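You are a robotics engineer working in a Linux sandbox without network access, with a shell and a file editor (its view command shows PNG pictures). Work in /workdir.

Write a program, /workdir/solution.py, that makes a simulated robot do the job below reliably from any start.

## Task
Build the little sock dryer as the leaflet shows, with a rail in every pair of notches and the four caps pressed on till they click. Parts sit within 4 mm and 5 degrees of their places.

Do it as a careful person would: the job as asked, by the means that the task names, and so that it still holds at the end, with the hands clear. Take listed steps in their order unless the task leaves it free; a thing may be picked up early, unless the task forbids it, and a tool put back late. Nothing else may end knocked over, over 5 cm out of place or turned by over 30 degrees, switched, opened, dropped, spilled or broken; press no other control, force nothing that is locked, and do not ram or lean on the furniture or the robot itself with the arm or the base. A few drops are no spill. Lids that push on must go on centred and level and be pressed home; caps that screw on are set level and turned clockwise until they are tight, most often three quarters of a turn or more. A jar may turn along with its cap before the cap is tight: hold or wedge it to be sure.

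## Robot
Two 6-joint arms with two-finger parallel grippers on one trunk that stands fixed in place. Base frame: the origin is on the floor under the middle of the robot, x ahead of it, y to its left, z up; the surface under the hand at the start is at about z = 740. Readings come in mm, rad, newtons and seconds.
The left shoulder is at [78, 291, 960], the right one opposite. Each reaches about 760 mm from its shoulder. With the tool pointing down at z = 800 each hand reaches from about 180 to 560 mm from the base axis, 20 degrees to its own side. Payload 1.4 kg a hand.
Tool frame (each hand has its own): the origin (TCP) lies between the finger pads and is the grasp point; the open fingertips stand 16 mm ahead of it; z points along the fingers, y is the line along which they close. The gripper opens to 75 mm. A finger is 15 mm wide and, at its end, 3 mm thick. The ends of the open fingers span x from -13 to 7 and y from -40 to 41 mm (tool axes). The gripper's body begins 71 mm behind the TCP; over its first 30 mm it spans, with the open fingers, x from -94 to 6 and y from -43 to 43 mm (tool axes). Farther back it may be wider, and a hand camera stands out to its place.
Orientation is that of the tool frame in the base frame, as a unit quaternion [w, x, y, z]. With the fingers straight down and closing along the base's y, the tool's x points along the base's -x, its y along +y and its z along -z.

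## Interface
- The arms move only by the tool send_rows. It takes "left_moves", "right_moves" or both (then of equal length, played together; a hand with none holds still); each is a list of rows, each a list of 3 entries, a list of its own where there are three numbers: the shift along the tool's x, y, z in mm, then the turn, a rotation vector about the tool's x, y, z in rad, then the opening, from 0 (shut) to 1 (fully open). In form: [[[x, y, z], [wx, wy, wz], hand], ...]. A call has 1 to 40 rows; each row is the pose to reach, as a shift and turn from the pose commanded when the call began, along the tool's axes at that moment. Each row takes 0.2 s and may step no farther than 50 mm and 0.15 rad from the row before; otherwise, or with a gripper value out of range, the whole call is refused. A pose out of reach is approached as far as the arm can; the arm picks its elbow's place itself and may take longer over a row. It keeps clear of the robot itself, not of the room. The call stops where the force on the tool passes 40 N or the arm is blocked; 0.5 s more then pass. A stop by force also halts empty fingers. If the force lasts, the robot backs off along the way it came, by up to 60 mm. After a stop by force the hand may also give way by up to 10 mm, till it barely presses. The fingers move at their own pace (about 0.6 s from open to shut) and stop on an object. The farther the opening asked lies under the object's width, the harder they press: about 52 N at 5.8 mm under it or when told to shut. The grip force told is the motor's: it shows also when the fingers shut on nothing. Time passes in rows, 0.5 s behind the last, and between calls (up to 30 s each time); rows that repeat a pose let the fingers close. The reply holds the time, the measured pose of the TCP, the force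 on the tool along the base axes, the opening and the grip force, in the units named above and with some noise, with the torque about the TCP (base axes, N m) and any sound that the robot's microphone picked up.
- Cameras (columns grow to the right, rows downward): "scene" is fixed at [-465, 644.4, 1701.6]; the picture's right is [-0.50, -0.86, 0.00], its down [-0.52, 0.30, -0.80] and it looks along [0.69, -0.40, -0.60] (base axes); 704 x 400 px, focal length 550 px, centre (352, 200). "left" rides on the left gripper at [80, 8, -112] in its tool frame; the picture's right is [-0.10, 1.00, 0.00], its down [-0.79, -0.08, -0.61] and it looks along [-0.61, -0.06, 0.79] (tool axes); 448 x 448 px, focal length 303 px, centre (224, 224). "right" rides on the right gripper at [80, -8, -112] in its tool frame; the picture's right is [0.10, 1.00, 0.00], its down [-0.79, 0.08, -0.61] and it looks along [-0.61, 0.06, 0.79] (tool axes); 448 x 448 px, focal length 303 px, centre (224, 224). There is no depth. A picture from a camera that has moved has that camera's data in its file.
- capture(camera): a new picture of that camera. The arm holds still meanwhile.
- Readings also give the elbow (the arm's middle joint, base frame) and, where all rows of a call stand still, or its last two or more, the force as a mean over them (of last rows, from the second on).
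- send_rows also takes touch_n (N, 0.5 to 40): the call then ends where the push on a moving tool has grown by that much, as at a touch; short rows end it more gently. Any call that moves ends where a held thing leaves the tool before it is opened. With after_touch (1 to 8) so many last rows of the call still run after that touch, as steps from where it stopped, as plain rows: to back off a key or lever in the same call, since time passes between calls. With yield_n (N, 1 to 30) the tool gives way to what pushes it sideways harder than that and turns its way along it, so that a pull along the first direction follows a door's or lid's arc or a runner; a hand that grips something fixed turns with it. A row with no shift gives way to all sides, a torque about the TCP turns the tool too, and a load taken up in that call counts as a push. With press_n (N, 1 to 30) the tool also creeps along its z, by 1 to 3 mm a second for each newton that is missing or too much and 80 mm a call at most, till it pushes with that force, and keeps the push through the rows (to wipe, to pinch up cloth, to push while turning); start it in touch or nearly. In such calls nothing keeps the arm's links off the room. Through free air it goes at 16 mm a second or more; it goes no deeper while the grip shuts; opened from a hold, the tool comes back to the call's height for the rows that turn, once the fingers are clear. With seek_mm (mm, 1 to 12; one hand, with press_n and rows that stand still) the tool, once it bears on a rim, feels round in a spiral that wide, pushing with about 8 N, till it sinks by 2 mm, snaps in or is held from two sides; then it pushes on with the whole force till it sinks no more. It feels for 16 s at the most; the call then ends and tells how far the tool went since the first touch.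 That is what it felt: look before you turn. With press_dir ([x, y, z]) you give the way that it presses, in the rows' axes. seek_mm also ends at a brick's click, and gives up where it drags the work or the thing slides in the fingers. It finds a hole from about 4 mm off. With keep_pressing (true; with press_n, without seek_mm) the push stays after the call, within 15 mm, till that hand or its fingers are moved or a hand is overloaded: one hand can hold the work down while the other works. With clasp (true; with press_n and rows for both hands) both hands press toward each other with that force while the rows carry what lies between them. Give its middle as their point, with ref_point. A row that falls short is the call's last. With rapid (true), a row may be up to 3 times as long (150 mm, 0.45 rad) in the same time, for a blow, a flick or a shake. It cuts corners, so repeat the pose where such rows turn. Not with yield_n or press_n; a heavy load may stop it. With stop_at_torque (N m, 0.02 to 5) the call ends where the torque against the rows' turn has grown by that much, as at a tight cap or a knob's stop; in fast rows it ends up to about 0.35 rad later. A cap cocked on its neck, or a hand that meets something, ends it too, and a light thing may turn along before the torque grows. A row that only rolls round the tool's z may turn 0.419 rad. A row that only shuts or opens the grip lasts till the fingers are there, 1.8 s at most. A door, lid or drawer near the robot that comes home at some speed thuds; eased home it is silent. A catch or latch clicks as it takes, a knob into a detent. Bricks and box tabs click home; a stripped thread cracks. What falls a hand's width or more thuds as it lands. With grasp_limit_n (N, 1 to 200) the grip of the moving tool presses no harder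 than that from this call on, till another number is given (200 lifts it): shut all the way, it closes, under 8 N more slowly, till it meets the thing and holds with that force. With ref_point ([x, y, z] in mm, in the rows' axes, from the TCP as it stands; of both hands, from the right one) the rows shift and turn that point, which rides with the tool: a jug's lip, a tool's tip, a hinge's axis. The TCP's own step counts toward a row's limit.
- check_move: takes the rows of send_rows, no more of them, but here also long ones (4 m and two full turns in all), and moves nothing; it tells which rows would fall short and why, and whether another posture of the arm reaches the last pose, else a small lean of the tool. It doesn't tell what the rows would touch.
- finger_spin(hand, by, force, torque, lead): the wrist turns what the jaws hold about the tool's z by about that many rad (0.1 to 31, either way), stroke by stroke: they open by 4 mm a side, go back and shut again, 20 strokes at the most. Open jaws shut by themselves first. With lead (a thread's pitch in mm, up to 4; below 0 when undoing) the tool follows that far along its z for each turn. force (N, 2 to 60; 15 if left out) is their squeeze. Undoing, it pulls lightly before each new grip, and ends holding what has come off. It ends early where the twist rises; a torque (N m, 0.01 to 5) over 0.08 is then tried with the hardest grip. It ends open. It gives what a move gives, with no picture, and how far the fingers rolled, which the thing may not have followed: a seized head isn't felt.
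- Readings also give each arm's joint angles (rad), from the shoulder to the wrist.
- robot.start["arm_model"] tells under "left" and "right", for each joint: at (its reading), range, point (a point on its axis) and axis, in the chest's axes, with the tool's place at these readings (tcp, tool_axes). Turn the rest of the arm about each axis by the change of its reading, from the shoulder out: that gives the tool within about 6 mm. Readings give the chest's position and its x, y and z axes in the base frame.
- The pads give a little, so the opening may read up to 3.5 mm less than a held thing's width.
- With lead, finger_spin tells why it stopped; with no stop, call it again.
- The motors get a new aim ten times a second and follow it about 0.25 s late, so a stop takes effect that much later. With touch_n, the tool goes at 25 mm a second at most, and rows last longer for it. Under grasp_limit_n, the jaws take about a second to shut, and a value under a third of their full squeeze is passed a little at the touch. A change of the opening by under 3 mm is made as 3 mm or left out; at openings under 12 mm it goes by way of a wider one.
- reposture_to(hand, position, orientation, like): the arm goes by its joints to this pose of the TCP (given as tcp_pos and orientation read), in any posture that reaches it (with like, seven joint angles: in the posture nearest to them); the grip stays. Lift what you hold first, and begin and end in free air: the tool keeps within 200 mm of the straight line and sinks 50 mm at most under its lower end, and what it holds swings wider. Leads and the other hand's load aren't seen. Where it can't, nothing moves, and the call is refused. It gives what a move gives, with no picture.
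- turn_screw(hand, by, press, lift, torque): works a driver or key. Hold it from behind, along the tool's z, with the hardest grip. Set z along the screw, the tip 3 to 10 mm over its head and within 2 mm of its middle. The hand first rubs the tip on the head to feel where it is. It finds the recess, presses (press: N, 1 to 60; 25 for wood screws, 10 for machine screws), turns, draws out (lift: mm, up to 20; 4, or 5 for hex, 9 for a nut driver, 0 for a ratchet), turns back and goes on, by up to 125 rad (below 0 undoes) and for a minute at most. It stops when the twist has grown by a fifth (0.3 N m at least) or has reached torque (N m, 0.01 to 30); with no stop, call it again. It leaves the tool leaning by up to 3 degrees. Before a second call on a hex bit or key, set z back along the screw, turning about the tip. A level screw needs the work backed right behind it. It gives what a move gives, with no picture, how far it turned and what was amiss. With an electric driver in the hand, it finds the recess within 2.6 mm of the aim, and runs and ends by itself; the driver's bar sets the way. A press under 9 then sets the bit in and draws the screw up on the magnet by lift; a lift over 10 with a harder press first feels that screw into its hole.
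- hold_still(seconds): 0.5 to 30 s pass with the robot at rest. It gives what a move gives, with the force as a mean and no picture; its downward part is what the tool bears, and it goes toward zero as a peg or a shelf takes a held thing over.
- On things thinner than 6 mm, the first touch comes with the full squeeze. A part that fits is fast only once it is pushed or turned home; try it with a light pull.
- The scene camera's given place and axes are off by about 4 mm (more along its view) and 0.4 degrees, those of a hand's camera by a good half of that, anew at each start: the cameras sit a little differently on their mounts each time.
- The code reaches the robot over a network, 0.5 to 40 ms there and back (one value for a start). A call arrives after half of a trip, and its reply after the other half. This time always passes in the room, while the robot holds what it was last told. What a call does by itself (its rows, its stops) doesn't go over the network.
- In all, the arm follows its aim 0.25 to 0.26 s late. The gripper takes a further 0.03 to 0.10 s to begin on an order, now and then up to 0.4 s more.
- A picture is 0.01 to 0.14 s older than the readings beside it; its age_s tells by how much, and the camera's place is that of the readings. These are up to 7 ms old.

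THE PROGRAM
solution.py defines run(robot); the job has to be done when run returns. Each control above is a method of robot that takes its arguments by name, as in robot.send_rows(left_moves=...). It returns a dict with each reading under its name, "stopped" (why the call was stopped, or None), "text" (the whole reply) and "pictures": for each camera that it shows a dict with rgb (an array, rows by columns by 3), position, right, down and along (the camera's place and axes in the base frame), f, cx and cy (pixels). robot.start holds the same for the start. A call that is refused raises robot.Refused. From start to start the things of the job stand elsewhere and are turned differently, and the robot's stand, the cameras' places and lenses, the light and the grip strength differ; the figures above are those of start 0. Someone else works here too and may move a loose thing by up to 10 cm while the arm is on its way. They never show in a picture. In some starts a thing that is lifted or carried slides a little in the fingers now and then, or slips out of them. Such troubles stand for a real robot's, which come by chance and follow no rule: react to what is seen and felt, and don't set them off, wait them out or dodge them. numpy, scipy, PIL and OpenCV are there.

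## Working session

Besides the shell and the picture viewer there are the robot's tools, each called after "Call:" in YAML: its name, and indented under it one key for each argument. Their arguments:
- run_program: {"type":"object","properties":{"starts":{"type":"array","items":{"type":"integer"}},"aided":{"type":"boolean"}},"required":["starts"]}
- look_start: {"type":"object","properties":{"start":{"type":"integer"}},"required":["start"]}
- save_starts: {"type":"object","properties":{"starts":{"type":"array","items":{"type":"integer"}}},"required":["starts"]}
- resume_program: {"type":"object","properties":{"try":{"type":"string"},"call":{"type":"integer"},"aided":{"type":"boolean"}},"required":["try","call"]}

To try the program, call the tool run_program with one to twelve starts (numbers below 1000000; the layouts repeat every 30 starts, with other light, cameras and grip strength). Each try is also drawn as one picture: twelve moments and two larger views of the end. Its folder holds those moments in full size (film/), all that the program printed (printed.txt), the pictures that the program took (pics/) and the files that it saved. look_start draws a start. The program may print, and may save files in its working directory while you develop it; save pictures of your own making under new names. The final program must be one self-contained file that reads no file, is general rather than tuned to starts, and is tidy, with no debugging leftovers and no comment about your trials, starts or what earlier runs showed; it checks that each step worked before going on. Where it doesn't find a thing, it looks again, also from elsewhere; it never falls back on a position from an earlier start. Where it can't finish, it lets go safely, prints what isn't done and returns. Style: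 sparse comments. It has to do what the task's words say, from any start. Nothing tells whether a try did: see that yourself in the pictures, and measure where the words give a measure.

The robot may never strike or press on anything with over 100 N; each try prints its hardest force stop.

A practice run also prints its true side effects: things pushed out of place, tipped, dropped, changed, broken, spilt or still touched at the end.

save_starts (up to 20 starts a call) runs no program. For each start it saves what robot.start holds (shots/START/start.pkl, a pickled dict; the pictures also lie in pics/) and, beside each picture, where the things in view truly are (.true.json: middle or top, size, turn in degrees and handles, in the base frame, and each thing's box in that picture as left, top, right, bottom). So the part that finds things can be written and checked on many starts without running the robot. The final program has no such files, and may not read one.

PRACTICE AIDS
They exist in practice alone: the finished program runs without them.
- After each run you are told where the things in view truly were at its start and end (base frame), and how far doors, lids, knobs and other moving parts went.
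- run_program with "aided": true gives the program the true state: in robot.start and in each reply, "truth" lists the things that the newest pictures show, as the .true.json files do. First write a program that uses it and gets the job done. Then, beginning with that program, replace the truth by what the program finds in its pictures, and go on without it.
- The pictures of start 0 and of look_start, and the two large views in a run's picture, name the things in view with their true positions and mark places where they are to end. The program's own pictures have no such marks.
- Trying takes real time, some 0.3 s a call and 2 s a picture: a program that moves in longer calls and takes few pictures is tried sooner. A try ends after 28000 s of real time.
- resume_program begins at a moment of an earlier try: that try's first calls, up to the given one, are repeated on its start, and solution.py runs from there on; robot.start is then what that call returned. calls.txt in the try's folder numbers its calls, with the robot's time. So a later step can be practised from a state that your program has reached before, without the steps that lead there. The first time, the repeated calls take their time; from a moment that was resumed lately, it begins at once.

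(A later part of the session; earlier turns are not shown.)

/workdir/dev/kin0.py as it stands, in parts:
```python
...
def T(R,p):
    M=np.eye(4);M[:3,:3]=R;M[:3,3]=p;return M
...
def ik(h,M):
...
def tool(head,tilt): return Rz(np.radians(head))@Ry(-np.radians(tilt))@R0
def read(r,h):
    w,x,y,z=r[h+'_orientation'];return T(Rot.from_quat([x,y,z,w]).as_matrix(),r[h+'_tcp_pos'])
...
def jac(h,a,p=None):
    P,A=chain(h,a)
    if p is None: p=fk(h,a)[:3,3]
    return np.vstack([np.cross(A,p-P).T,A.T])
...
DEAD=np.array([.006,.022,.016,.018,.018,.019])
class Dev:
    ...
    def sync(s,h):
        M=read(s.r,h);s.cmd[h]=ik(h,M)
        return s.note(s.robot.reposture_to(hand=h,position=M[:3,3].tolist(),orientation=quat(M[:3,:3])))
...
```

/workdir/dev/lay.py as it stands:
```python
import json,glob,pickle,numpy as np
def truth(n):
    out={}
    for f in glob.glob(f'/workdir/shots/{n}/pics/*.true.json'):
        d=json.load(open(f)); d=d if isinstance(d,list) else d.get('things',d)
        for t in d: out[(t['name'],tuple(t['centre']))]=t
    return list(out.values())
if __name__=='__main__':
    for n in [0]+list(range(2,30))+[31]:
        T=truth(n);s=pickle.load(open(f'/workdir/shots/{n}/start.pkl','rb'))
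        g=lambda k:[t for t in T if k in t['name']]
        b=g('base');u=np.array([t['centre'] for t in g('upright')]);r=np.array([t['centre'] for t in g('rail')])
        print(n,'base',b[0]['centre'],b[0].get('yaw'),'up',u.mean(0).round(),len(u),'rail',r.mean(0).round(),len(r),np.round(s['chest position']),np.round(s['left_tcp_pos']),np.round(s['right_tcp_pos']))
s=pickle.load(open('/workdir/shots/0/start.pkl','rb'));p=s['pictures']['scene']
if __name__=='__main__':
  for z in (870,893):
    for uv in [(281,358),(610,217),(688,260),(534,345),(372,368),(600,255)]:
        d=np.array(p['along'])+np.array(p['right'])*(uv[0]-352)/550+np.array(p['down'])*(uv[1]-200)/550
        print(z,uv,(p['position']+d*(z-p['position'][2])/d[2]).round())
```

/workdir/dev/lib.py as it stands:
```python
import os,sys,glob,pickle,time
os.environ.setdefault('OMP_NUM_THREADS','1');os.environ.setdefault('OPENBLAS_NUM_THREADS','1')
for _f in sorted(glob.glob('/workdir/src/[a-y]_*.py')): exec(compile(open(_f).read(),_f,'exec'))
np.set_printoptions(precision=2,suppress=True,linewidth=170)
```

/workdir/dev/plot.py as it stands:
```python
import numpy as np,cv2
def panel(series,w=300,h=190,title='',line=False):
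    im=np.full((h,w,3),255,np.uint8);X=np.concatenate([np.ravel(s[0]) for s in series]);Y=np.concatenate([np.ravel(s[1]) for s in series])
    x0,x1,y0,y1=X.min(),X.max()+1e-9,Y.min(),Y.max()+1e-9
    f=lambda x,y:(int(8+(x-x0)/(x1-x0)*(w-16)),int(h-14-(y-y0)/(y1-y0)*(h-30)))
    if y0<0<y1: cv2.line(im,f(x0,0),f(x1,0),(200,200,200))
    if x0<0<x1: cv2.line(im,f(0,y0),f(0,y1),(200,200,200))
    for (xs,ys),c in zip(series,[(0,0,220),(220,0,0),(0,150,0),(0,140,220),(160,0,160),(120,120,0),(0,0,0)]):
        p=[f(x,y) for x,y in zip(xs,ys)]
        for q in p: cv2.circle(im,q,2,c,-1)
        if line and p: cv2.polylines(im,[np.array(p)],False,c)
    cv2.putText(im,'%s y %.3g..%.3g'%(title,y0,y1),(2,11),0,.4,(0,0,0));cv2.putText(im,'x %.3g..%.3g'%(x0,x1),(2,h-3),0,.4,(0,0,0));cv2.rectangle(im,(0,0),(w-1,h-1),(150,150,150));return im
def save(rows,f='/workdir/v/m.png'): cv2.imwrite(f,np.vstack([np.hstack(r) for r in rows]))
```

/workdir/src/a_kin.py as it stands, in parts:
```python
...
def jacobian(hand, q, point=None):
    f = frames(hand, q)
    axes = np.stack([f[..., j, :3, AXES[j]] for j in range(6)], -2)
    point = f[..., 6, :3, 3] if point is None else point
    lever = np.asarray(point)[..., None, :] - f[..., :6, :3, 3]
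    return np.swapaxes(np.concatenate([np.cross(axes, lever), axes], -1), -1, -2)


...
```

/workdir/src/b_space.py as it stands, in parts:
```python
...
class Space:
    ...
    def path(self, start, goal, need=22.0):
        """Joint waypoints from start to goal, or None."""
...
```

View /workdir/v/m.png

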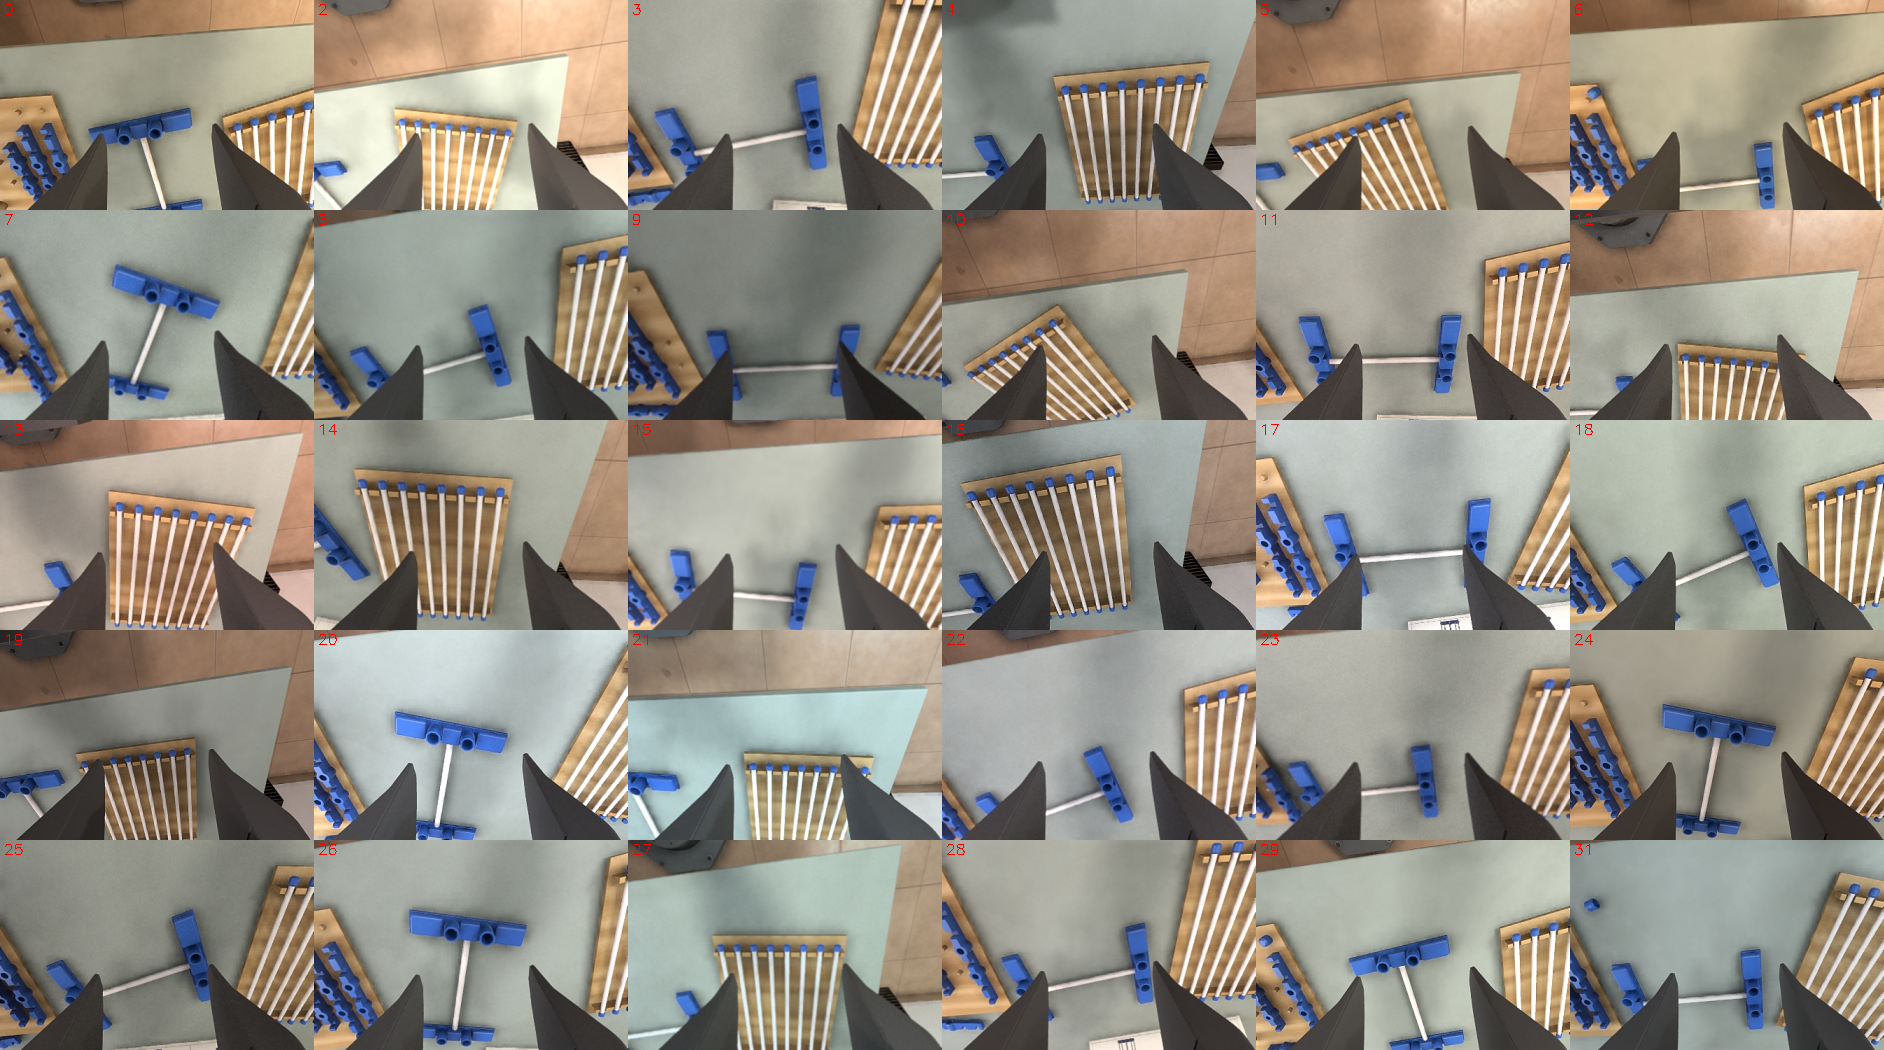

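```bash
cd /workdir
python3 - <<'E'
import pickle,numpy as np
np.set_printoptions(linewidth=200,suppress=True,precision=0)
for S in (0,3):
  L=pickle.load(open(f'/workdir/runs/006_start{S}/log.pkl','rb'))
  for j in range(6):
    X=[l for l in L if l[0].startswith('j%d'%j)];c=np.array([l[1][j] for l in X]);m=np.array([l[2][j] for l in X]);s=np.sign(c[1]-c[0])
    print(j,'cmd',(s*(c-c[0])*1e3).round().astype(int),'\n  got',(s*(m-c[0])*1e3).round().astype(int))
E
```

```text
0 cmd [  0   1   2   4   5   0  -5 -10 -15 -20 -25 -30 -35 -36 -36 -37 -37] 
  got [ -7  -7  -5  -2  -2  -2  -5  -7 -10 -14 -19 -21 -28 -30 -30 -31 -31]
1 cmd [  0   3   5   8  10   0 -10 -20 -30 -40 -50 -60 -70 -71 -72 -73 -74] 
  got [-24 -24 -17 -13 -13 -13 -13 -15 -15 -15 -29 -38 -50 -52 -52 -55 -55]
2 cmd [  0   3   6   9  12   0 -12 -24 -36 -48 -60 -72 -84 -85 -86 -88 -89] 
  got [-29 -22 -11  -8  -6  -6  -8 -11 -18 -30 -39 -55 -62 -72 -72 -74 -83]
3 cmd [   0    5   10   15   20    0  -20  -40  -60  -80 -100 -120 -140 -142 -144 -146 -148] 
  got [ -28  -18   -4   -2    9    9    5  -26  -44  -63  -86 -103 -121 -136 -136 -136 -136]
4 cmd [   0    5   10   15   20    0  -20  -40  -60  -80 -100 -120 -140 -142 -144 -146 -148] 
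  got [ -21   -7   -7    9    9    9   -7  -23  -42  -61  -82  -99 -119 -126 -126 -131 -132]
5 cmd [   0    9   18   26   35    0  -35  -70 -105 -140 -175 -210 -245 -248 -252 -256 -259] 
  got [ -23    3    8   15   29   19  -14  -49  -84 -121 -154 -191 -226 -233 -238 -240 -240]
0 cmd [  0   1   2   4   5   0  -5 -10 -15 -20 -25 -30 -35 -36 -36 -37 -37] 
  got [ -5  -5  -3  -3   0  -2  -3  -5  -7  -9 -19 -24 -31 -33 -33 -33 -33]
1 cmd [  0   3   5   8  10   0 -10 -20 -30 -40 -50 -60 -70 -71 -72 -73 -74] 
  got [-29 -25 -20 -18 -15 -15 -17 -17 -17 -20 -36 -41 -52 -52 -52 -52 -52]
2 cmd [  0   3   6   9  12   0 -12 -24 -36 -48 -60 -72 -84 -85 -86 -88 -89] 
  got [-29 -18 -10 -10  -4  -4  -4 -11 -15 -25 -48 -60 -74 -74 -74 -78 -78]
3 cmd [   0    5   10   15   20    0  -20  -40  -60  -80 -100 -120 -140 -142 -144 -146 -148] 
  got [ -23  -12   -9    3    7    7   -2  -19  -35  -60  -84  -98 -119 -121 -121 -131 -138]
4 cmd [   0    5   10   15   20    0  -20  -40  -60  -80 -100 -120 -140 -142 -144 -146 -148] 
  got [ -23   -3    0    0    9    9    2  -21  -42  -61  -80  -99 -120 -126 -126 -126 -134]
5 cmd [   0    9   18   26   35    0  -35  -70 -105 -140 -175 -210 -245 -248 -252 -256 -259] 
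  got [ -23    0    7   21   28   22   -9  -44  -82 -116 -151 -187 -220 -229 -233 -240 -241]
```

```bash
cd /workdir; cat > solution.py <<'E'
exec(open('/workdir/dev/kin0.py').read())
def run(robot):
    d=Dev(robot);h='left';rng=np.random.default_rng(0);out=[]
    def send(A,tag,**k):
        a0=d.a[h].copy();r=d.send(h,A,**k);out.append((tag,a0,np.array(A),d.a[h].copy(),r))
    def ramp(b,tag):
        c=d.cmd[h];n=int(max(np.abs(b-c)@[550,550,480,330,280,170]/45,np.abs(b-c).sum()/.14))+1
        send([c+(b-c)*(i+1)/n for i in range(n)],tag)
    for t in range(10):
        a=ik(h,T(tool(rng.uniform(-60,40),rng.uniform(15,35)),[rng.uniform(380,480),rng.uniform(150,330),rng.uniform(900,980)]))
        if a is None or (a>HI-.1).any(): continue
        ramp(a,'ramp');send([a],'hold1');send([a]*5,'hold2')
        sg=lambda:rng.choice([-1,1],6)
        a=a+rng.normal(size=6)*.005;s=sg();send([a+s*DEAD*k*(-1)**i for i,k in enumerate(np.arange(1.8,.5,-.1)) for _ in (0,1)]+[a],'dithA')
        a=a+rng.normal(size=6)*.005;s=sg();send([a+s*DEAD*k*(-1)**i for i,k in enumerate(np.arange(2.3,.5,-.1))]+[a],'dithB')
        a=a+rng.normal(size=6)*.005;s=sg();send([a+s*DEAD*k*(-1)**i for i,k in enumerate(np.arange(2.2,.6,-.25))]+[a],'dithC')
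        s=sg()
        for k in (1,1.2,1.4,1.6,2,1.2,1.2): send([d.a[h]+s*k*DEAD,d.a[h]],'pulse%g'%k)
        s=sg()
        for k in (.4,.6,.8,1,1,1.2,1.2): send([d.a[h]+s*k*DEAD],'step%g'%k)
    d.grip[h]=0;K=np.array([80,80,80,10,10,10.])
    for tilt in (0,25):
        ramp(ik(h,T(tool(-20,tilt),[300,200,900])),'ramp');ramp(ik(h,T(tool(-20,tilt),[300,200,790])),'ramp')
        send([ik(h,T(tool(-20,tilt),[300,200,z])) for z in np.arange(785,741,-4)],'down');a=d.a[h].copy();J=jac(h,a)
        for F in (3,6,10,15,20,25,10,0):
            b=a+J[2]*-F/1e3/K;c=d.cmd[h];send([c+(b-c)*(i+1)/4 for i in range(4)]+[b]*2,'press%d'%F)
            if out[-1][-1]['stopped']: d.sync(h);break
        ramp(ik(h,T(tool(-20,tilt),[300,200,850])),'ramp')
    pickle.dump(out,open('log.pkl','wb'))
E
```

```text
(no output)
```

Call:
run_program:
  starts: [0,3]

```text
start 0: the program crashed; ended at 11 s after 7 calls; force stops 0; side effects: none; picture: runs/009_start0/film.png
truly, at the start (base frame, mm): dryer base middle [541.0, 163.0, 760.0], turned 9.0 degrees; drying rail middle [494.0, 565.0, 771.0], turned 16.0 degrees; drying rail middle [502.0, 536.0, 771.0], turned 16.0 degrees; drying rail middle [510.0, 508.0, 771.0], turned 16.0 degrees; drying rail middle [518.0, 479.0, 771.0], turned 16.0 degrees; drying rail middle [526.0, 450.0, 771.0], turned 16.0 degrees; drying rail middle [534.0, 421.0, 771.0], turned 16.0 degrees; drying rail middle [542.0, 392.0, 771.0], turned 16.0 degrees; drying rail middle [550.0, 363.0, 771.0], turned 16.0 degrees; dryer upright middle [390.0, -220.0, 876.0], turned -90.0 degrees; dryer upright middle [460.0, -220.0, 876.0], turned -90.0 degrees; dryer upright middle [530.0, -220.0, 876.0], turned -90.0 degrees; dryer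 upright middle [600.0, -220.0, 876.0], turned -90.0 degrees; wide dryer arm middle [495.0, -25.0, 764.0], turned 0.0 degrees; wide dryer arm middle [495.0, -68.0, 764.0], turned 0.0 degrees; narrow dryer arm middle [495.0, -111.0, 764.0], turned 0.0 degrees
truly, at the end (base frame, mm): dryer base middle [541.0, 163.0, 760.0], turned 9.0 degrees; drying rail middle [494.0, 565.0, 771.0], turned 16.0 degrees; drying rail middle [502.0, 536.0, 771.0], turned 16.0 degrees; drying rail middle [510.0, 508.0, 771.0], turned 16.0 degrees; drying rail middle [518.0, 479.0, 771.0], turned 16.0 degrees; drying rail middle [526.0, 450.0, 771.0], turned 16.0 degrees; drying rail middle [534.0, 421.0, 771.0], turned 16.0 degrees; drying rail middle [542.0, 392.0, 771.0], turned 16.0 degrees; drying rail middle [550.0, 363.0, 771.0], turned 16.0 degrees; dryer upright middle [390.0, -220.0, 876.0], turned -90.0 degrees; dryer upright middle [460.0, -220.0, 876.0], turned -90.0 degrees; dryer upright middle [530.0, -220.0, 876.0], turned -90.0 degrees; dryer upright middle [600.0, -220.0, 876.0], turned -90.0 degrees; wide dryer arm middle [495.0, -25.0, 764.0], turned 0.0 degrees; wide dryer arm middle [495.0, -68.0, 764.0], turned 0.0 degrees; narrow dryer arm middle [495.0, -111.0, 764.0], turned 0.0 degrees
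Traceback (most recent call last):
  File "solution.py", line 15, in run
    a=a+rng.normal(size=6)*.005;s=sg();send([a+s*DEAD*k*(-1)**i for i,k in enumerate(np.arange(2.3,.5,-.1))]+[a],'dithB')
                                       ~~~~^^^^^^^^^^^^^^^^^^^^^^^^^^^^^^^^^^^^^^^^^^^^^^^^^^^^^^^^^^^^^^^^^^^^^^^^^^^^^^
  File "solution.py", line 5, in send
    a0=d.a[h].copy();r=d.send(h,A,**k);out.append((tag,a0,np.array(A),d.a[h].copy(),r))
                       ~~~~~~^^^^^^^^^
  File "<string>", line 78, in send
Refused: row 1 steps farther than a row can; nothing moved

start 3: the program crashed; ended at 12 s after 7 calls; force stops 0; side effects: none; picture: runs/009_start3/film.png
truly, at the start (base frame, mm): dryer base middle [472.0, 146.0, 760.0], turned -85.0 degrees; drying rail middle [436.0, 594.0, 771.0], turned -9.0 degrees; drying rail middle [432.0, 564.0, 771.0], turned -9.0 degrees; drying rail middle [427.0, 535.0, 771.0], turned -9.0 degrees; drying rail middle [423.0, 505.0, 771.0], turned -9.0 degrees; drying rail middle [418.0, 475.0, 771.0], turned -9.0 degrees; drying rail middle [414.0, 446.0, 771.0], turned -9.0 degrees; drying rail middle [409.0, 416.0, 771.0], turned -9.0 degrees; drying rail middle [405.0, 386.0, 771.0], turned -9.0 degrees; dryer upright middle [290.0, -270.0, 876.0], turned -90.0 degrees; dryer upright middle [360.0, -270.0, 876.0], turned -90.0 degrees; dryer upright middle [430.0, -270.0, 876.0], turned -90.0 degrees; dryer upright middle [500.0, -270.0, 876.0], turned -90.0 degrees; wide dryer arm middle [395.0, -75.0, 764.0], turned 0.0 degrees; wide dryer arm middle [395.0, -118.0, 764.0], turned 0.0 degrees; narrow dryer arm middle [395.0, -161.0, 764.0], turned 0.0 degrees
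truly, at the end (base frame, mm): dryer base middle [472.0, 146.0, 760.0], turned -85.0 degrees; drying rail middle [436.0, 594.0, 771.0], turned -9.0 degrees; drying rail middle [432.0, 564.0, 771.0], turned -9.0 degrees; drying rail middle [427.0, 535.0, 771.0], turned -9.0 degrees; drying rail middle [423.0, 505.0, 771.0], turned -9.0 degrees; drying rail middle [418.0, 475.0, 771.0], turned -9.0 degrees; drying rail middle [414.0, 446.0, 771.0], turned -9.0 degrees; drying rail middle [409.0, 416.0, 771.0], turned -9.0 degrees; drying rail middle [405.0, 386.0, 771.0], turned -9.0 degrees; dryer upright middle [290.0, -270.0, 876.0], turned -90.0 degrees; dryer upright middle [360.0, -270.0, 876.0], turned -90.0 degrees; dryer upright middle [430.0, -270.0, 876.0], turned -90.0 degrees; dryer upright middle [500.0, -270.0, 876.0], turned -90.0 degrees; wide dryer arm middle [395.0, -75.0, 764.0], turned 0.0 degrees; wide dryer arm middle [395.0, -118.0, 764.0], turned 0.0 degrees; narrow dryer arm middle [395.0, -161.0, 764.0], turned 0.0 degrees
Traceback (most recent call last):
  File "solution.py", line 15, in run
    a=a+rng.normal(size=6)*.005;s=sg();send([a+s*DEAD*k*(-1)**i for i,k in enumerate(np.arange(2.3,.5,-.1))]+[a],'dithB')
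                                       ~~~~^^^^^^^^^^^^^^^^^^^^^^^^^^^^^^^^^^^^^^^^^^^^^^^^^^^^^^^^^^^^^^^^^^^^^^^^^^^^^^
  File "solution.py", line 5, in send
    a0=d.a[h].copy();r=d.send(h,A,**k);out.append((tag,a0,np.array(A),d.a[h].copy(),r))
                       ~~~~~~^^^^^^^^^
  File "<string>", line 78, in send
Refused: row 1 steps farther than a row can; nothing moved
```

```bash
cd /workdir; cat > dev/k2.py <<'E'
exec(open('/workdir/dev/lib.py').read())
np.set_printoptions(precision=1)
for S in (0,3):
    L=pickle.load(open(f'/workdir/runs/009_start{S}/log.pkl','rb'));tags=list(dict.fromkeys(l[0] for l in L))
    for t in tags:
        X=[l for l in L if l[0]==t]
        if t[:4] in('ramp','hold','dith'):
            e=np.array([l[3]-l[2][-1] for l in X])*1e3;p=np.array([fk('left',l[3])[:3,3]-fk('left',l[2][-1])[:3,3] for l in X]);print(t,'mean',e.mean(0),'sd',e.std(0),'tcp',p.mean(0),p.std(0))
        elif t[:4] in('puls','step'):
            e=np.array([(l[3]-l[1])*np.sign(l[2][0]-l[1]) for l in X])*1e3;print(t,e.mean(0),e.std(0))
    for l in L:
        if l[0][:4] in('down','pres') and S==0:
            r=l[4];J=jacobian('left',l[3]);tau=J[:3].T@r['left_contact_force']/1e3+J[3:].T@r['left_ft_torque'];print(l[0],r['left_tcp_pos'],r['left_contact_force'],(l[2][-1]-l[3])*1e3,-tau,r['stopped'])
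E
python3 dev/k2.py
```

```text
Traceback (most recent call last):
  File "/workdir/dev/k2.py", line 4, in <module>
    L=pickle.load(open(f'/workdir/runs/009_start{S}/log.pkl','rb'));tags=list(dict.fromkeys(l[0] for l in L))
                  ~~~~^^^^^^^^^^^^^^^^^^^^^^^^^^^^^^^^^^^^^^^^^^^^
FileNotFoundError: [Errno 2] No such file or directory: '/workdir/runs/009_start0/log.pkl'
```

```bash
cd /workdir; sed -i "s/,'dith\([ABC]\)')/,'dith\1',rapid=True)/" solution.py; sed -i 's/009_/010_/' dev/k2.py
```

```text
(no output)
```

Call:
run_program:
  starts: [0,3]

```text
start 0: the program ran to its end; ended at 342 s after 226 calls; force stops 0; side effects: none; picture: runs/010_start0/film.png
truly, at the start (base frame, mm): dryer base middle [541.0, 163.0, 760.0], turned 9.0 degrees; drying rail middle [494.0, 565.0, 771.0], turned 16.0 degrees; drying rail middle [502.0, 536.0, 771.0], turned 16.0 degrees; drying rail middle [510.0, 508.0, 771.0], turned 16.0 degrees; drying rail middle [518.0, 479.0, 771.0], turned 16.0 degrees; drying rail middle [526.0, 450.0, 771.0], turned 16.0 degrees; drying rail middle [534.0, 421.0, 771.0], turned 16.0 degrees; drying rail middle [542.0, 392.0, 771.0], turned 16.0 degrees; drying rail middle [550.0, 363.0, 771.0], turned 16.0 degrees; dryer upright middle [390.0, -220.0, 876.0], turned -90.0 degrees; dryer upright middle [460.0, -220.0, 876.0], turned -90.0 degrees; dryer upright middle [530.0, -220.0, 876.0], turned -90.0 degrees; dryer upright middle [600.0, -220.0, 876.0], turned -90.0 degrees; wide dryer arm middle [495.0, -25.0, 764.0], turned 0.0 degrees; wide dryer arm middle [495.0, -68.0, 764.0], turned 0.0 degrees; narrow dryer arm middle [495.0, -111.0, 764.0], turned 0.0 degrees
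truly, at the end (base frame, mm): dryer base middle [541.0, 163.0, 760.0], turned 9.0 degrees; drying rail middle [494.0, 565.0, 771.0], turned 16.0 degrees; drying rail middle [502.0, 536.0, 771.0], turned 16.0 degrees; drying rail middle [510.0, 508.0, 771.0], turned 16.0 degrees; drying rail middle [518.0, 479.0, 771.0], turned 16.0 degrees; drying rail middle [526.0, 450.0, 771.0], turned 16.0 degrees; drying rail middle [534.0, 421.0, 771.0], turned 16.0 degrees; drying rail middle [542.0, 392.0, 771.0], turned 16.0 degrees; drying rail middle [550.0, 363.0, 771.0], turned 16.0 degrees; dryer upright middle [390.0, -220.0, 876.0], turned -90.0 degrees; dryer upright middle [460.0, -220.0, 876.0], turned -90.0 degrees; dryer upright middle [530.0, -220.0, 876.0], turned -90.0 degrees; dryer upright middle [600.0, -220.0, 876.0], turned -90.0 degrees; wide dryer arm middle [495.0, -25.0, 764.0], turned 0.0 degrees; wide dryer arm middle [495.0, -68.0, 764.0], turned 0.0 degrees; narrow dryer arm middle [495.0, -111.0, 764.0], turned 0.0 degrees

start 3: the program ran to its end; ended at 345 s after 226 calls; force stops 0; side effects: none; picture: runs/010_start3/film.png
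truly, at the start (base frame, mm): dryer base middle [472.0, 146.0, 760.0], turned -85.0 degrees; drying rail middle [436.0, 594.0, 771.0], turned -9.0 degrees; drying rail middle [432.0, 564.0, 771.0], turned -9.0 degrees; drying rail middle [427.0, 535.0, 771.0], turned -9.0 degrees; drying rail middle [423.0, 505.0, 771.0], turned -9.0 degrees; drying rail middle [418.0, 475.0, 771.0], turned -9.0 degrees; drying rail middle [414.0, 446.0, 771.0], turned -9.0 degrees; drying rail middle [409.0, 416.0, 771.0], turned -9.0 degrees; drying rail middle [405.0, 386.0, 771.0], turned -9.0 degrees; dryer upright middle [290.0, -270.0, 876.0], turned -90.0 degrees; dryer upright middle [360.0, -270.0, 876.0], turned -90.0 degrees; dryer upright middle [430.0, -270.0, 876.0], turned -90.0 degrees; dryer upright middle [500.0, -270.0, 876.0], turned -90.0 degrees; wide dryer arm middle [395.0, -75.0, 764.0], turned 0.0 degrees; wide dryer arm middle [395.0, -118.0, 764.0], turned 0.0 degrees; narrow dryer arm middle [395.0, -161.0, 764.0], turned 0.0 degrees
truly, at the end (base frame, mm): dryer base middle [472.0, 146.0, 760.0], turned -85.0 degrees; drying rail middle [436.0, 594.0, 771.0], turned -9.0 degrees; drying rail middle [432.0, 564.0, 771.0], turned -9.0 degrees; drying rail middle [427.0, 535.0, 771.0], turned -9.0 degrees; drying rail middle [423.0, 505.0, 771.0], turned -9.0 degrees; drying rail middle [418.0, 475.0, 771.0], turned -9.0 degrees; drying rail middle [414.0, 446.0, 771.0], turned -9.0 degrees; drying rail middle [409.0, 416.0, 771.0], turned -9.0 degrees; drying rail middle [405.0, 386.0, 771.0], turned -9.0 degrees; dryer upright middle [290.0, -270.0, 876.0], turned -90.0 degrees; dryer upright middle [360.0, -270.0, 876.0], turned -90.0 degrees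; dryer upright middle [430.0, -270.0, 876.0], turned -90.0 degrees; dryer upright middle [500.0, -270.0, 876.0], turned -90.0 degrees; wide dryer arm middle [395.0, -75.0, 764.0], turned 0.0 degrees; wide dryer arm middle [395.0, -118.0, 764.0], turned 0.0 degrees; narrow dryer arm middle [395.0, -161.0, 764.0], turned 0.0 degrees
```

```bash
cd /workdir; python3 dev/k2.py | sed 's/  */ /g'
```

```text
ramp mean [ 2.5 -2.3 2.3 -9.2 -4.4 -2.2] sd [ 7. 30. 26.2 67.5 14.9 17. ] tcp [ 1.5 -0.6 0.7] [9.3 4.1 8.1]
hold1 mean [-0. 2. 0.8 1.4 -0.9 1. ] sd [ 7.1 19.4 17.1 14.4 12.2 8.5] tcp [-0.6 0. -1.1] [1.3 1.9 4.7]
hold2 mean [-0. 1.9 0.9 1.3 -1. 0.8] sd [ 6.7 19.1 16.6 14.4 12. 8.4] tcp [-0.6 0. -1. ] [1.2 1.8 4.7]
dithA mean [ 1.1 4.5 0. 3. -0.6 0. ] sd [2.3 2.9 6.9 3.3 1.6 2.1] tcp [-0.6 0.6 -1.9] [1.3 1. 1.6]
dithB mean [ 1.8 3.8 -1.3 2.3 -1.2 -1.1] sd [1.9 5.4 6.2 4.1 2. 1.7] tcp [-0.1 0.7 -1.1] [1. 1. 1.8]
dithC mean [-0.1 4.6 -1.1 1.8 0.4 0.6] sd [2.9 6.2 4.8 4.8 3.5 2.6] tcp [ 0. 0.2 -1.5] [1.2 1.5 2.7]
pulse1 [0.5 0.3 1.2 0.6 1.1 1.1] [1.9 0.7 2.8 1.4 1.2 1.2]
pulse1.2 [0.7 0.7 0.3 0.3 0.9 2.2] [1.3 1.4 1. 0.6 1.2 2. ]
pulse1.4 [0.9 2.3 1.1 0.5 2.4 3.8] [1.3 2.9 2.9 1.3 1. 1.7]
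pulse1.6 [0.7 2.7 3.1 1.7 3.2 4.4] [0.8 3.6 4.8 3. 1.5 1.9]
pulse2 [1.4 4.7 2.3 3.1 6.2 8.1] [2.2 4.7 3.3 2.3 1.7 3. ]
step0.4 [1. 0.5 0.4 0.1 0.7 0.9] [1.4 0.4 0.4 0.5 0.6 0.6]
step0.6 [1.2 0.8 0.5 0.3 0.6 3.4] [0.8 2.1 0.8 0.8 0.8 2.7]
step0.8 [1.2 1.5 1.7 2.2 2.2 2.9] [1.1 2.2 2.6 3.8 1.8 3. ]
step1 [1.1 3.7 2.2 3. 5.3 8.7] [1. 3.8 2. 3. 2.1 2.7]
step1.2 [ 1.3 6.9 3. 6.2 7.7 11.8] [1.8 4. 3.1 3.7 2.5 3.3]
down [305.0, 198.4, 754.8] [0.9, 0.3, 9.6] [ -6.9 24.3 20.5 -36.9 10.7 8.3] [-0.2 2.5 1.5 -0.2 -0.1 0. ] None
press3 [305.2, 198.6, 755.2] [0.2, -0.1, 4.9] [ -1.7 9.9 5.7 -15.2 2.5 0.7] [ 0. 1.3 0.8 -0.1 0. 0. ] None
press6 [305.2, 198.7, 755.1] [0.2, -0.7, 5.2] [ -2.1 18.3 10.4 -27.8 3.5 0.8] [ 0.2 1.4 0.8 -0.1 0.1 -0. ] None
press10 [305.2, 198.7, 754.7] [0.2, -0.4, 9.4] [ -2.1 30. 15.1 -42.2 4.8 0.6] [ 0.1 2.4 1.3 -0.3 0.1 -0. ] None
press15 [305.1, 199.0, 754.4] [-0.4, -0.3, 14.2] [ -2.7 44.2 22.2 -62.5 6.1 0.7] [ 0.1 3.4 1.6 -0.7 0.1 -0. ] None
press20 [304.8, 198.5, 754.1] [-0.8, 1.0, 18.0] [ 0.3 58.5 29.5 -82.9 5.6 -0.7] [-0.2 4.3 1.7 -0.9 -0. 0. ] None
press25 [304.8, 199.0, 753.7] [0.5, 0.3, 23.1] [ -1.7 72.7 36.2 -102.7 7.9 -0.3] [-0.1 5.8 2.9 -0.8 -0. 0. ] None
press10 [305.1, 198.7, 754.7] [-0.6, 0.0, 10.6] [ -1.8 30.1 14.9 -42.3 4.6 0.5] [ 0.1 2.6 1.1 -0.5 0. -0. ] None
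press0 [304.5, 198.7, 755.4] [-2.3, 0.1, 1.1] [-1. 1.1 0.9 -5. 1.1 0.5] [ 0.2 -0.1 -0.8 -0.5 0.1 -0. ] None
down [301.6, 198.9, 758.0] [-7.1, 2.9, 24.5] [ -1.7 61.8 17.4 -80.4 5.6 1.6] [-0. 4.1 0.6 -0.6 -0. -0. ] None
press3 [301.4, 198.4, 758.2] [-5.6, 2.7, 25.5] [ 2. 10.6 6. 18.7 -0.3 0.1] [-0.1 4.7 1.5 -0.1 -0. 0. ] None
press6 [301.4, 198.5, 758.2] [-5.4, 2.6, 24.7] [ 1.8 19.9 12.4 37.4 -0.5 0.2] [-0.1 4.5 1.5 -0.1 -0.1 0. ] None
press10 [301.4, 198.5, 758.2] [-5.5, 2.9, 24.7] [ 1.8 31.9 20.8 63.2 -0.8 0.1] [-0.1 4.5 1.4 -0.2 -0.1 0. ] None
press15 [301.4, 198.5, 758.2] [-6.0, 3.0, 24.9] [ 1.8 47.1 32.1 93.8 -1.1 0. ] [-0.1 4.4 1.2 -0.3 -0.1 0.1] None
press20 [301.4, 198.5, 758.2] [-5.9, 3.4, 26.0] [ 1.8 62.2 43.4 124.5 -1.4 -0. ] [-0.2 4.7 1.4 -0.2 -0.1 0. ] None
press25 [301.4, 198.5, 758.2] [-5.5, 2.0, 24.2] [ 1.8 77.3 54.7 155.1 -1.8 -0.1] [ 0.1 4.4 1.4 -0.2 0. -0. ] None
press10 [303.0, 198.1, 759.4] [-6.8, 2.1, 11.7] [ 0.8 35.7 21.7 65.1 -0.3 1.3] [ 0.2 1.2 -1.3 -1.2 0.1 -0. ] None
press0 [351.3, 178.3, 782.9] [-0.1, 0.3, -2.4] [ -1. 19.8 10. 199.9 0. 1.4] [-0.1 -0.8 -0.7 -0.4 -0. 0. ] None
ramp mean [ 2.9 -3.7 5.9 -10.7 -4.7 -5. ] sd [ 8.4 32. 23.9 62.1 16.2 19.4] tcp [ 1.2 -0.5 0.1] [9.4 4.2 9.2]
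hold1 mean [-0.4 2.2 6. -2.1 -1. -1.4] sd [ 8.1 17.6 18.6 13.8 13.4 10.9] tcp [-1.1 0.1 -2.5] [1.7 2. 4.4]
hold2 mean [-0.4 2.1 6.1 -2.2 -0.9 -1.4] sd [ 7.9 17.3 18.1 13.8 13.3 10.7] tcp [-1.1 0.1 -2.5] [1.5 1.9 4.3]
dithA mean [ 1.3 2.2 5.4 -0.3 -0.7 -2.5] sd [1.9 2.4 3.4 1.6 2.1 1.6] tcp [-1.2 0.8 -2.4] [0.9 0.9 1.2]
dithB mean [ 2. 0.8 2.3 0.1 -0.4 -1.5] sd [2.8 4.3 3.4 2. 2.2 2.5] tcp [-0.3 1. -1. ] [0.9 1.4 1.2]
dithC mean [ 0.8 2.9 1.8 1.6 -0. -1.7] sd [2.8 5.6 4.1 5. 3.5 3.8] tcp [-0.6 0.6 -1.7] [0.5 1.8 3. ]
pulse1 [0.7 0.3 0.3 0.6 0.3 0.8] [1.2 1. 0.9 0.7 1.1 1.2]
pulse1.2 [ 0.1 0.4 -0. 0.9 0.7 2. ] [0.8 0.6 0.6 1.4 0.9 1.8]
pulse1.4 [0.2 1.4 0.5 1.8 1.6 3.2] [0.9 2.1 1.1 1.3 1.1 2.2]
pulse1.6 [0.1 1.7 0.7 2.6 3.1 4.5] [1.1 1.9 1.3 2.4 1.6 1.4]
pulse2 [0.4 4.7 2.9 5.5 5.3 7.6] [1.2 2.9 2.1 2. 1.2 2.2]
step0.4 [0.9 0.4 0.8 0.4 0.8 1.1] [1.2 0.4 2.4 0.8 0.7 1. ]
step0.6 [0.8 0.9 1.7 1.2 0.6 1.3] [1.2 1.2 3.8 2.7 1.3 1.5]
step0.8 [1. 1.6 2.4 1.9 2.4 2.9] [1.3 2.5 3.5 2.1 2.1 2.7]
step1 [0.5 3. 2.5 4.4 5.4 7.2] [0.8 3.2 4. 3.4 2.6 2.7]
step1.2 [ 0.5 6.7 2.8 8. 7.9 10.1] [0.4 4.5 3.2 3.3 2.1 2.8]
```

```bash
cd /workdir; python3 - <<'E'
import pickle
L=pickle.load(open('/workdir/runs/010_start0/log.pkl','rb'))
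for l in L[-11:]:
    r=l[4];print(l[0],[x for x in r['text'].split('\n') if not x.startswith(('left_','right_','chest','clock'))],[k for k in r if not k.startswith(('left_','right_','chest','clock'))])
print(set(x[:60] for l in L for x in l[4]['text'].split('\n') if not x.startswith(('left_','right_','chest','clock','left joints'))))
E
tail -14 runs/010_start0/calls.txt | cut -c1-200
```

```text
ramp ["left joints allow a turn about the tool's z of: [2.269, 0.0]"] ['stopped', 'text', "left joints allow a turn about the tool's z of", 'pictures']
down ["left joints allow a turn about the tool's z of: [2.269, 0.0]"] ['stopped', 'text', "left joints allow a turn about the tool's z of", 'pictures']
press3 ["left hand out of reach, approached as far as the arm can: row 2 (row 2: the arm would meet the robot's body; short by 3.0 mm and 0.017 rad)", "left joints allow a turn about the tool's z of: [2.269, 0.0]"] ['stopped', 'text', 'left hand out of reach, approached as far as the arm can', "left joints allow a turn about the tool's z of", 'pictures']
press6 ["left hand out of reach, approached as far as the arm can: row 2 (row 2: the arm would meet the robot's body; short by 5.0 mm and 0.017 rad)", "left joints allow a turn about the tool's z of: [2.269, 0.0]"] ['stopped', 'text', 'left hand out of reach, approached as far as the arm can', "left joints allow a turn about the tool's z of", 'pictures']
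press10 ["left hand out of reach, approached as far as the arm can: row 2 (row 2: the arm would meet the robot's body; short by 7.0 mm and 0.017 rad)", "left joints allow a turn about the tool's z of: [2.269, 0.0]"] ['stopped', 'text', 'left hand out of reach, approached as far as the arm can', "left joints allow a turn about the tool's z of", 'pictures']
press15 ["left hand out of reach, approached as far as the arm can: row 1 (row 1: the arm would meet the robot's body; short by 5.0 mm and 0.017 rad)", "left joints allow a turn about the tool's z of: [2.269, 0.0]"] ['stopped', 'text', 'left hand out of reach, approached as far as the arm can', "left joints allow a turn about the tool's z of", 'pictures']
press20 ["left hand out of reach, approached as far as the arm can: row 1 (row 1: the arm would meet the robot's body; short by 4.0 mm and 0.017 rad)", "left joints allow a turn about the tool's z of: [2.269, 0.0]"] ['stopped', 'text', 'left hand out of reach, approached as far as the arm can', "left joints allow a turn about the tool's z of", 'pictures']
press25 ["left hand out of reach, approached as far as the arm can: row 1 (row 1: the arm would meet the robot's body; short by 5.0 mm and 0.017 rad)", "left joints allow a turn about the tool's z of: [2.269, 0.0]"] ['stopped', 'text', 'left hand out of reach, approached as far as the arm can', "left joints allow a turn about the tool's z of", 'pictures']
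press10 ["left joints allow a turn about the tool's z of: [2.269, -2.094]"] ['stopped', 'text', "left joints allow a turn about the tool's z of", 'pictures']
press0 ["left joints allow a turn about the tool's z of: [2.094, -2.094]"] ['stopped', 'text', "left joints allow a turn about the tool's z of", 'pictures']
ramp ["left joints allow a turn about the tool's z of: [2.269, -2.094]"] ['stopped', 'text', "left joints allow a turn about the tool's z of", 'pictures']
{'left hand out of reach, approached as far as the arm can: ro'}
213 320.1 s send_rows
214 322.3 s send_rows
215 325.2 s send_rows
216 327.9 s send_rows
217 330.6 s send_rows
218 331.6 s send_rows
219 332.5 s send_rows
220 333.4 s send_rows
221 334.1 s send_rows
222 334.8 s send_rows
223 335.6 s send_rows
224 337.3 s send_rows
225 339.0 s send_rows
226 341.6 s send_rows
```

```bash
cd /workdir
python3 - <<'E'
import sys;sys.path.insert(0,'dev')
from lay import truth
import collections
S=collections.defaultdict(set)
for n in [0]+list(range(2,30))+[31]:
    for t in truth(n):
        S[t['name']].add((tuple(t['size']),t['tilt'],tuple(t['foot_top_z'])))
        if 'cap' in t['name'] or 'basket' in t['name'] or 'leaflet' in t['name']: print(n,t['name'],t['centre'],t['yaw'],t['tilt'],end='; ')
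print()
for k,v in S.items(): print(k,sorted(v)[:9])
E
CROP=170,80,270,180 python3 dev/mont.py 007 4 4 48 51
```

```text
dryer base [((298.0, 200.0, 40.0), 0, (740.0, 780.0))]
drying rail [((302.0, 13.0, 13.0), 0, (764.0, 777.0))]
dryer upright [((16.0, 16.0, 251.0), 0, (751.0, 1002.0))]
wide dryer arm [((218.0, 24.0, 26.0), 0, (751.0, 777.0)), ((218.0, 24.0, 26.0), 5, (740.0, 787.0)), ((218.0, 24.0, 26.0), 11, (739.0, 784.0)), ((218.0, 24.0, 26.0), 85, (740.0, 766.0)), ((218.0, 24.0, 26.0), 90, (740.0, 764.0))]
narrow dryer arm [((148.0, 24.0, 26.0), 0, (751.0, 777.0)), ((148.0, 24.0, 26.0), 8, (740.0, 787.0)), ((148.0, 24.0, 26.0), 90, (740.0, 764.0))]
```

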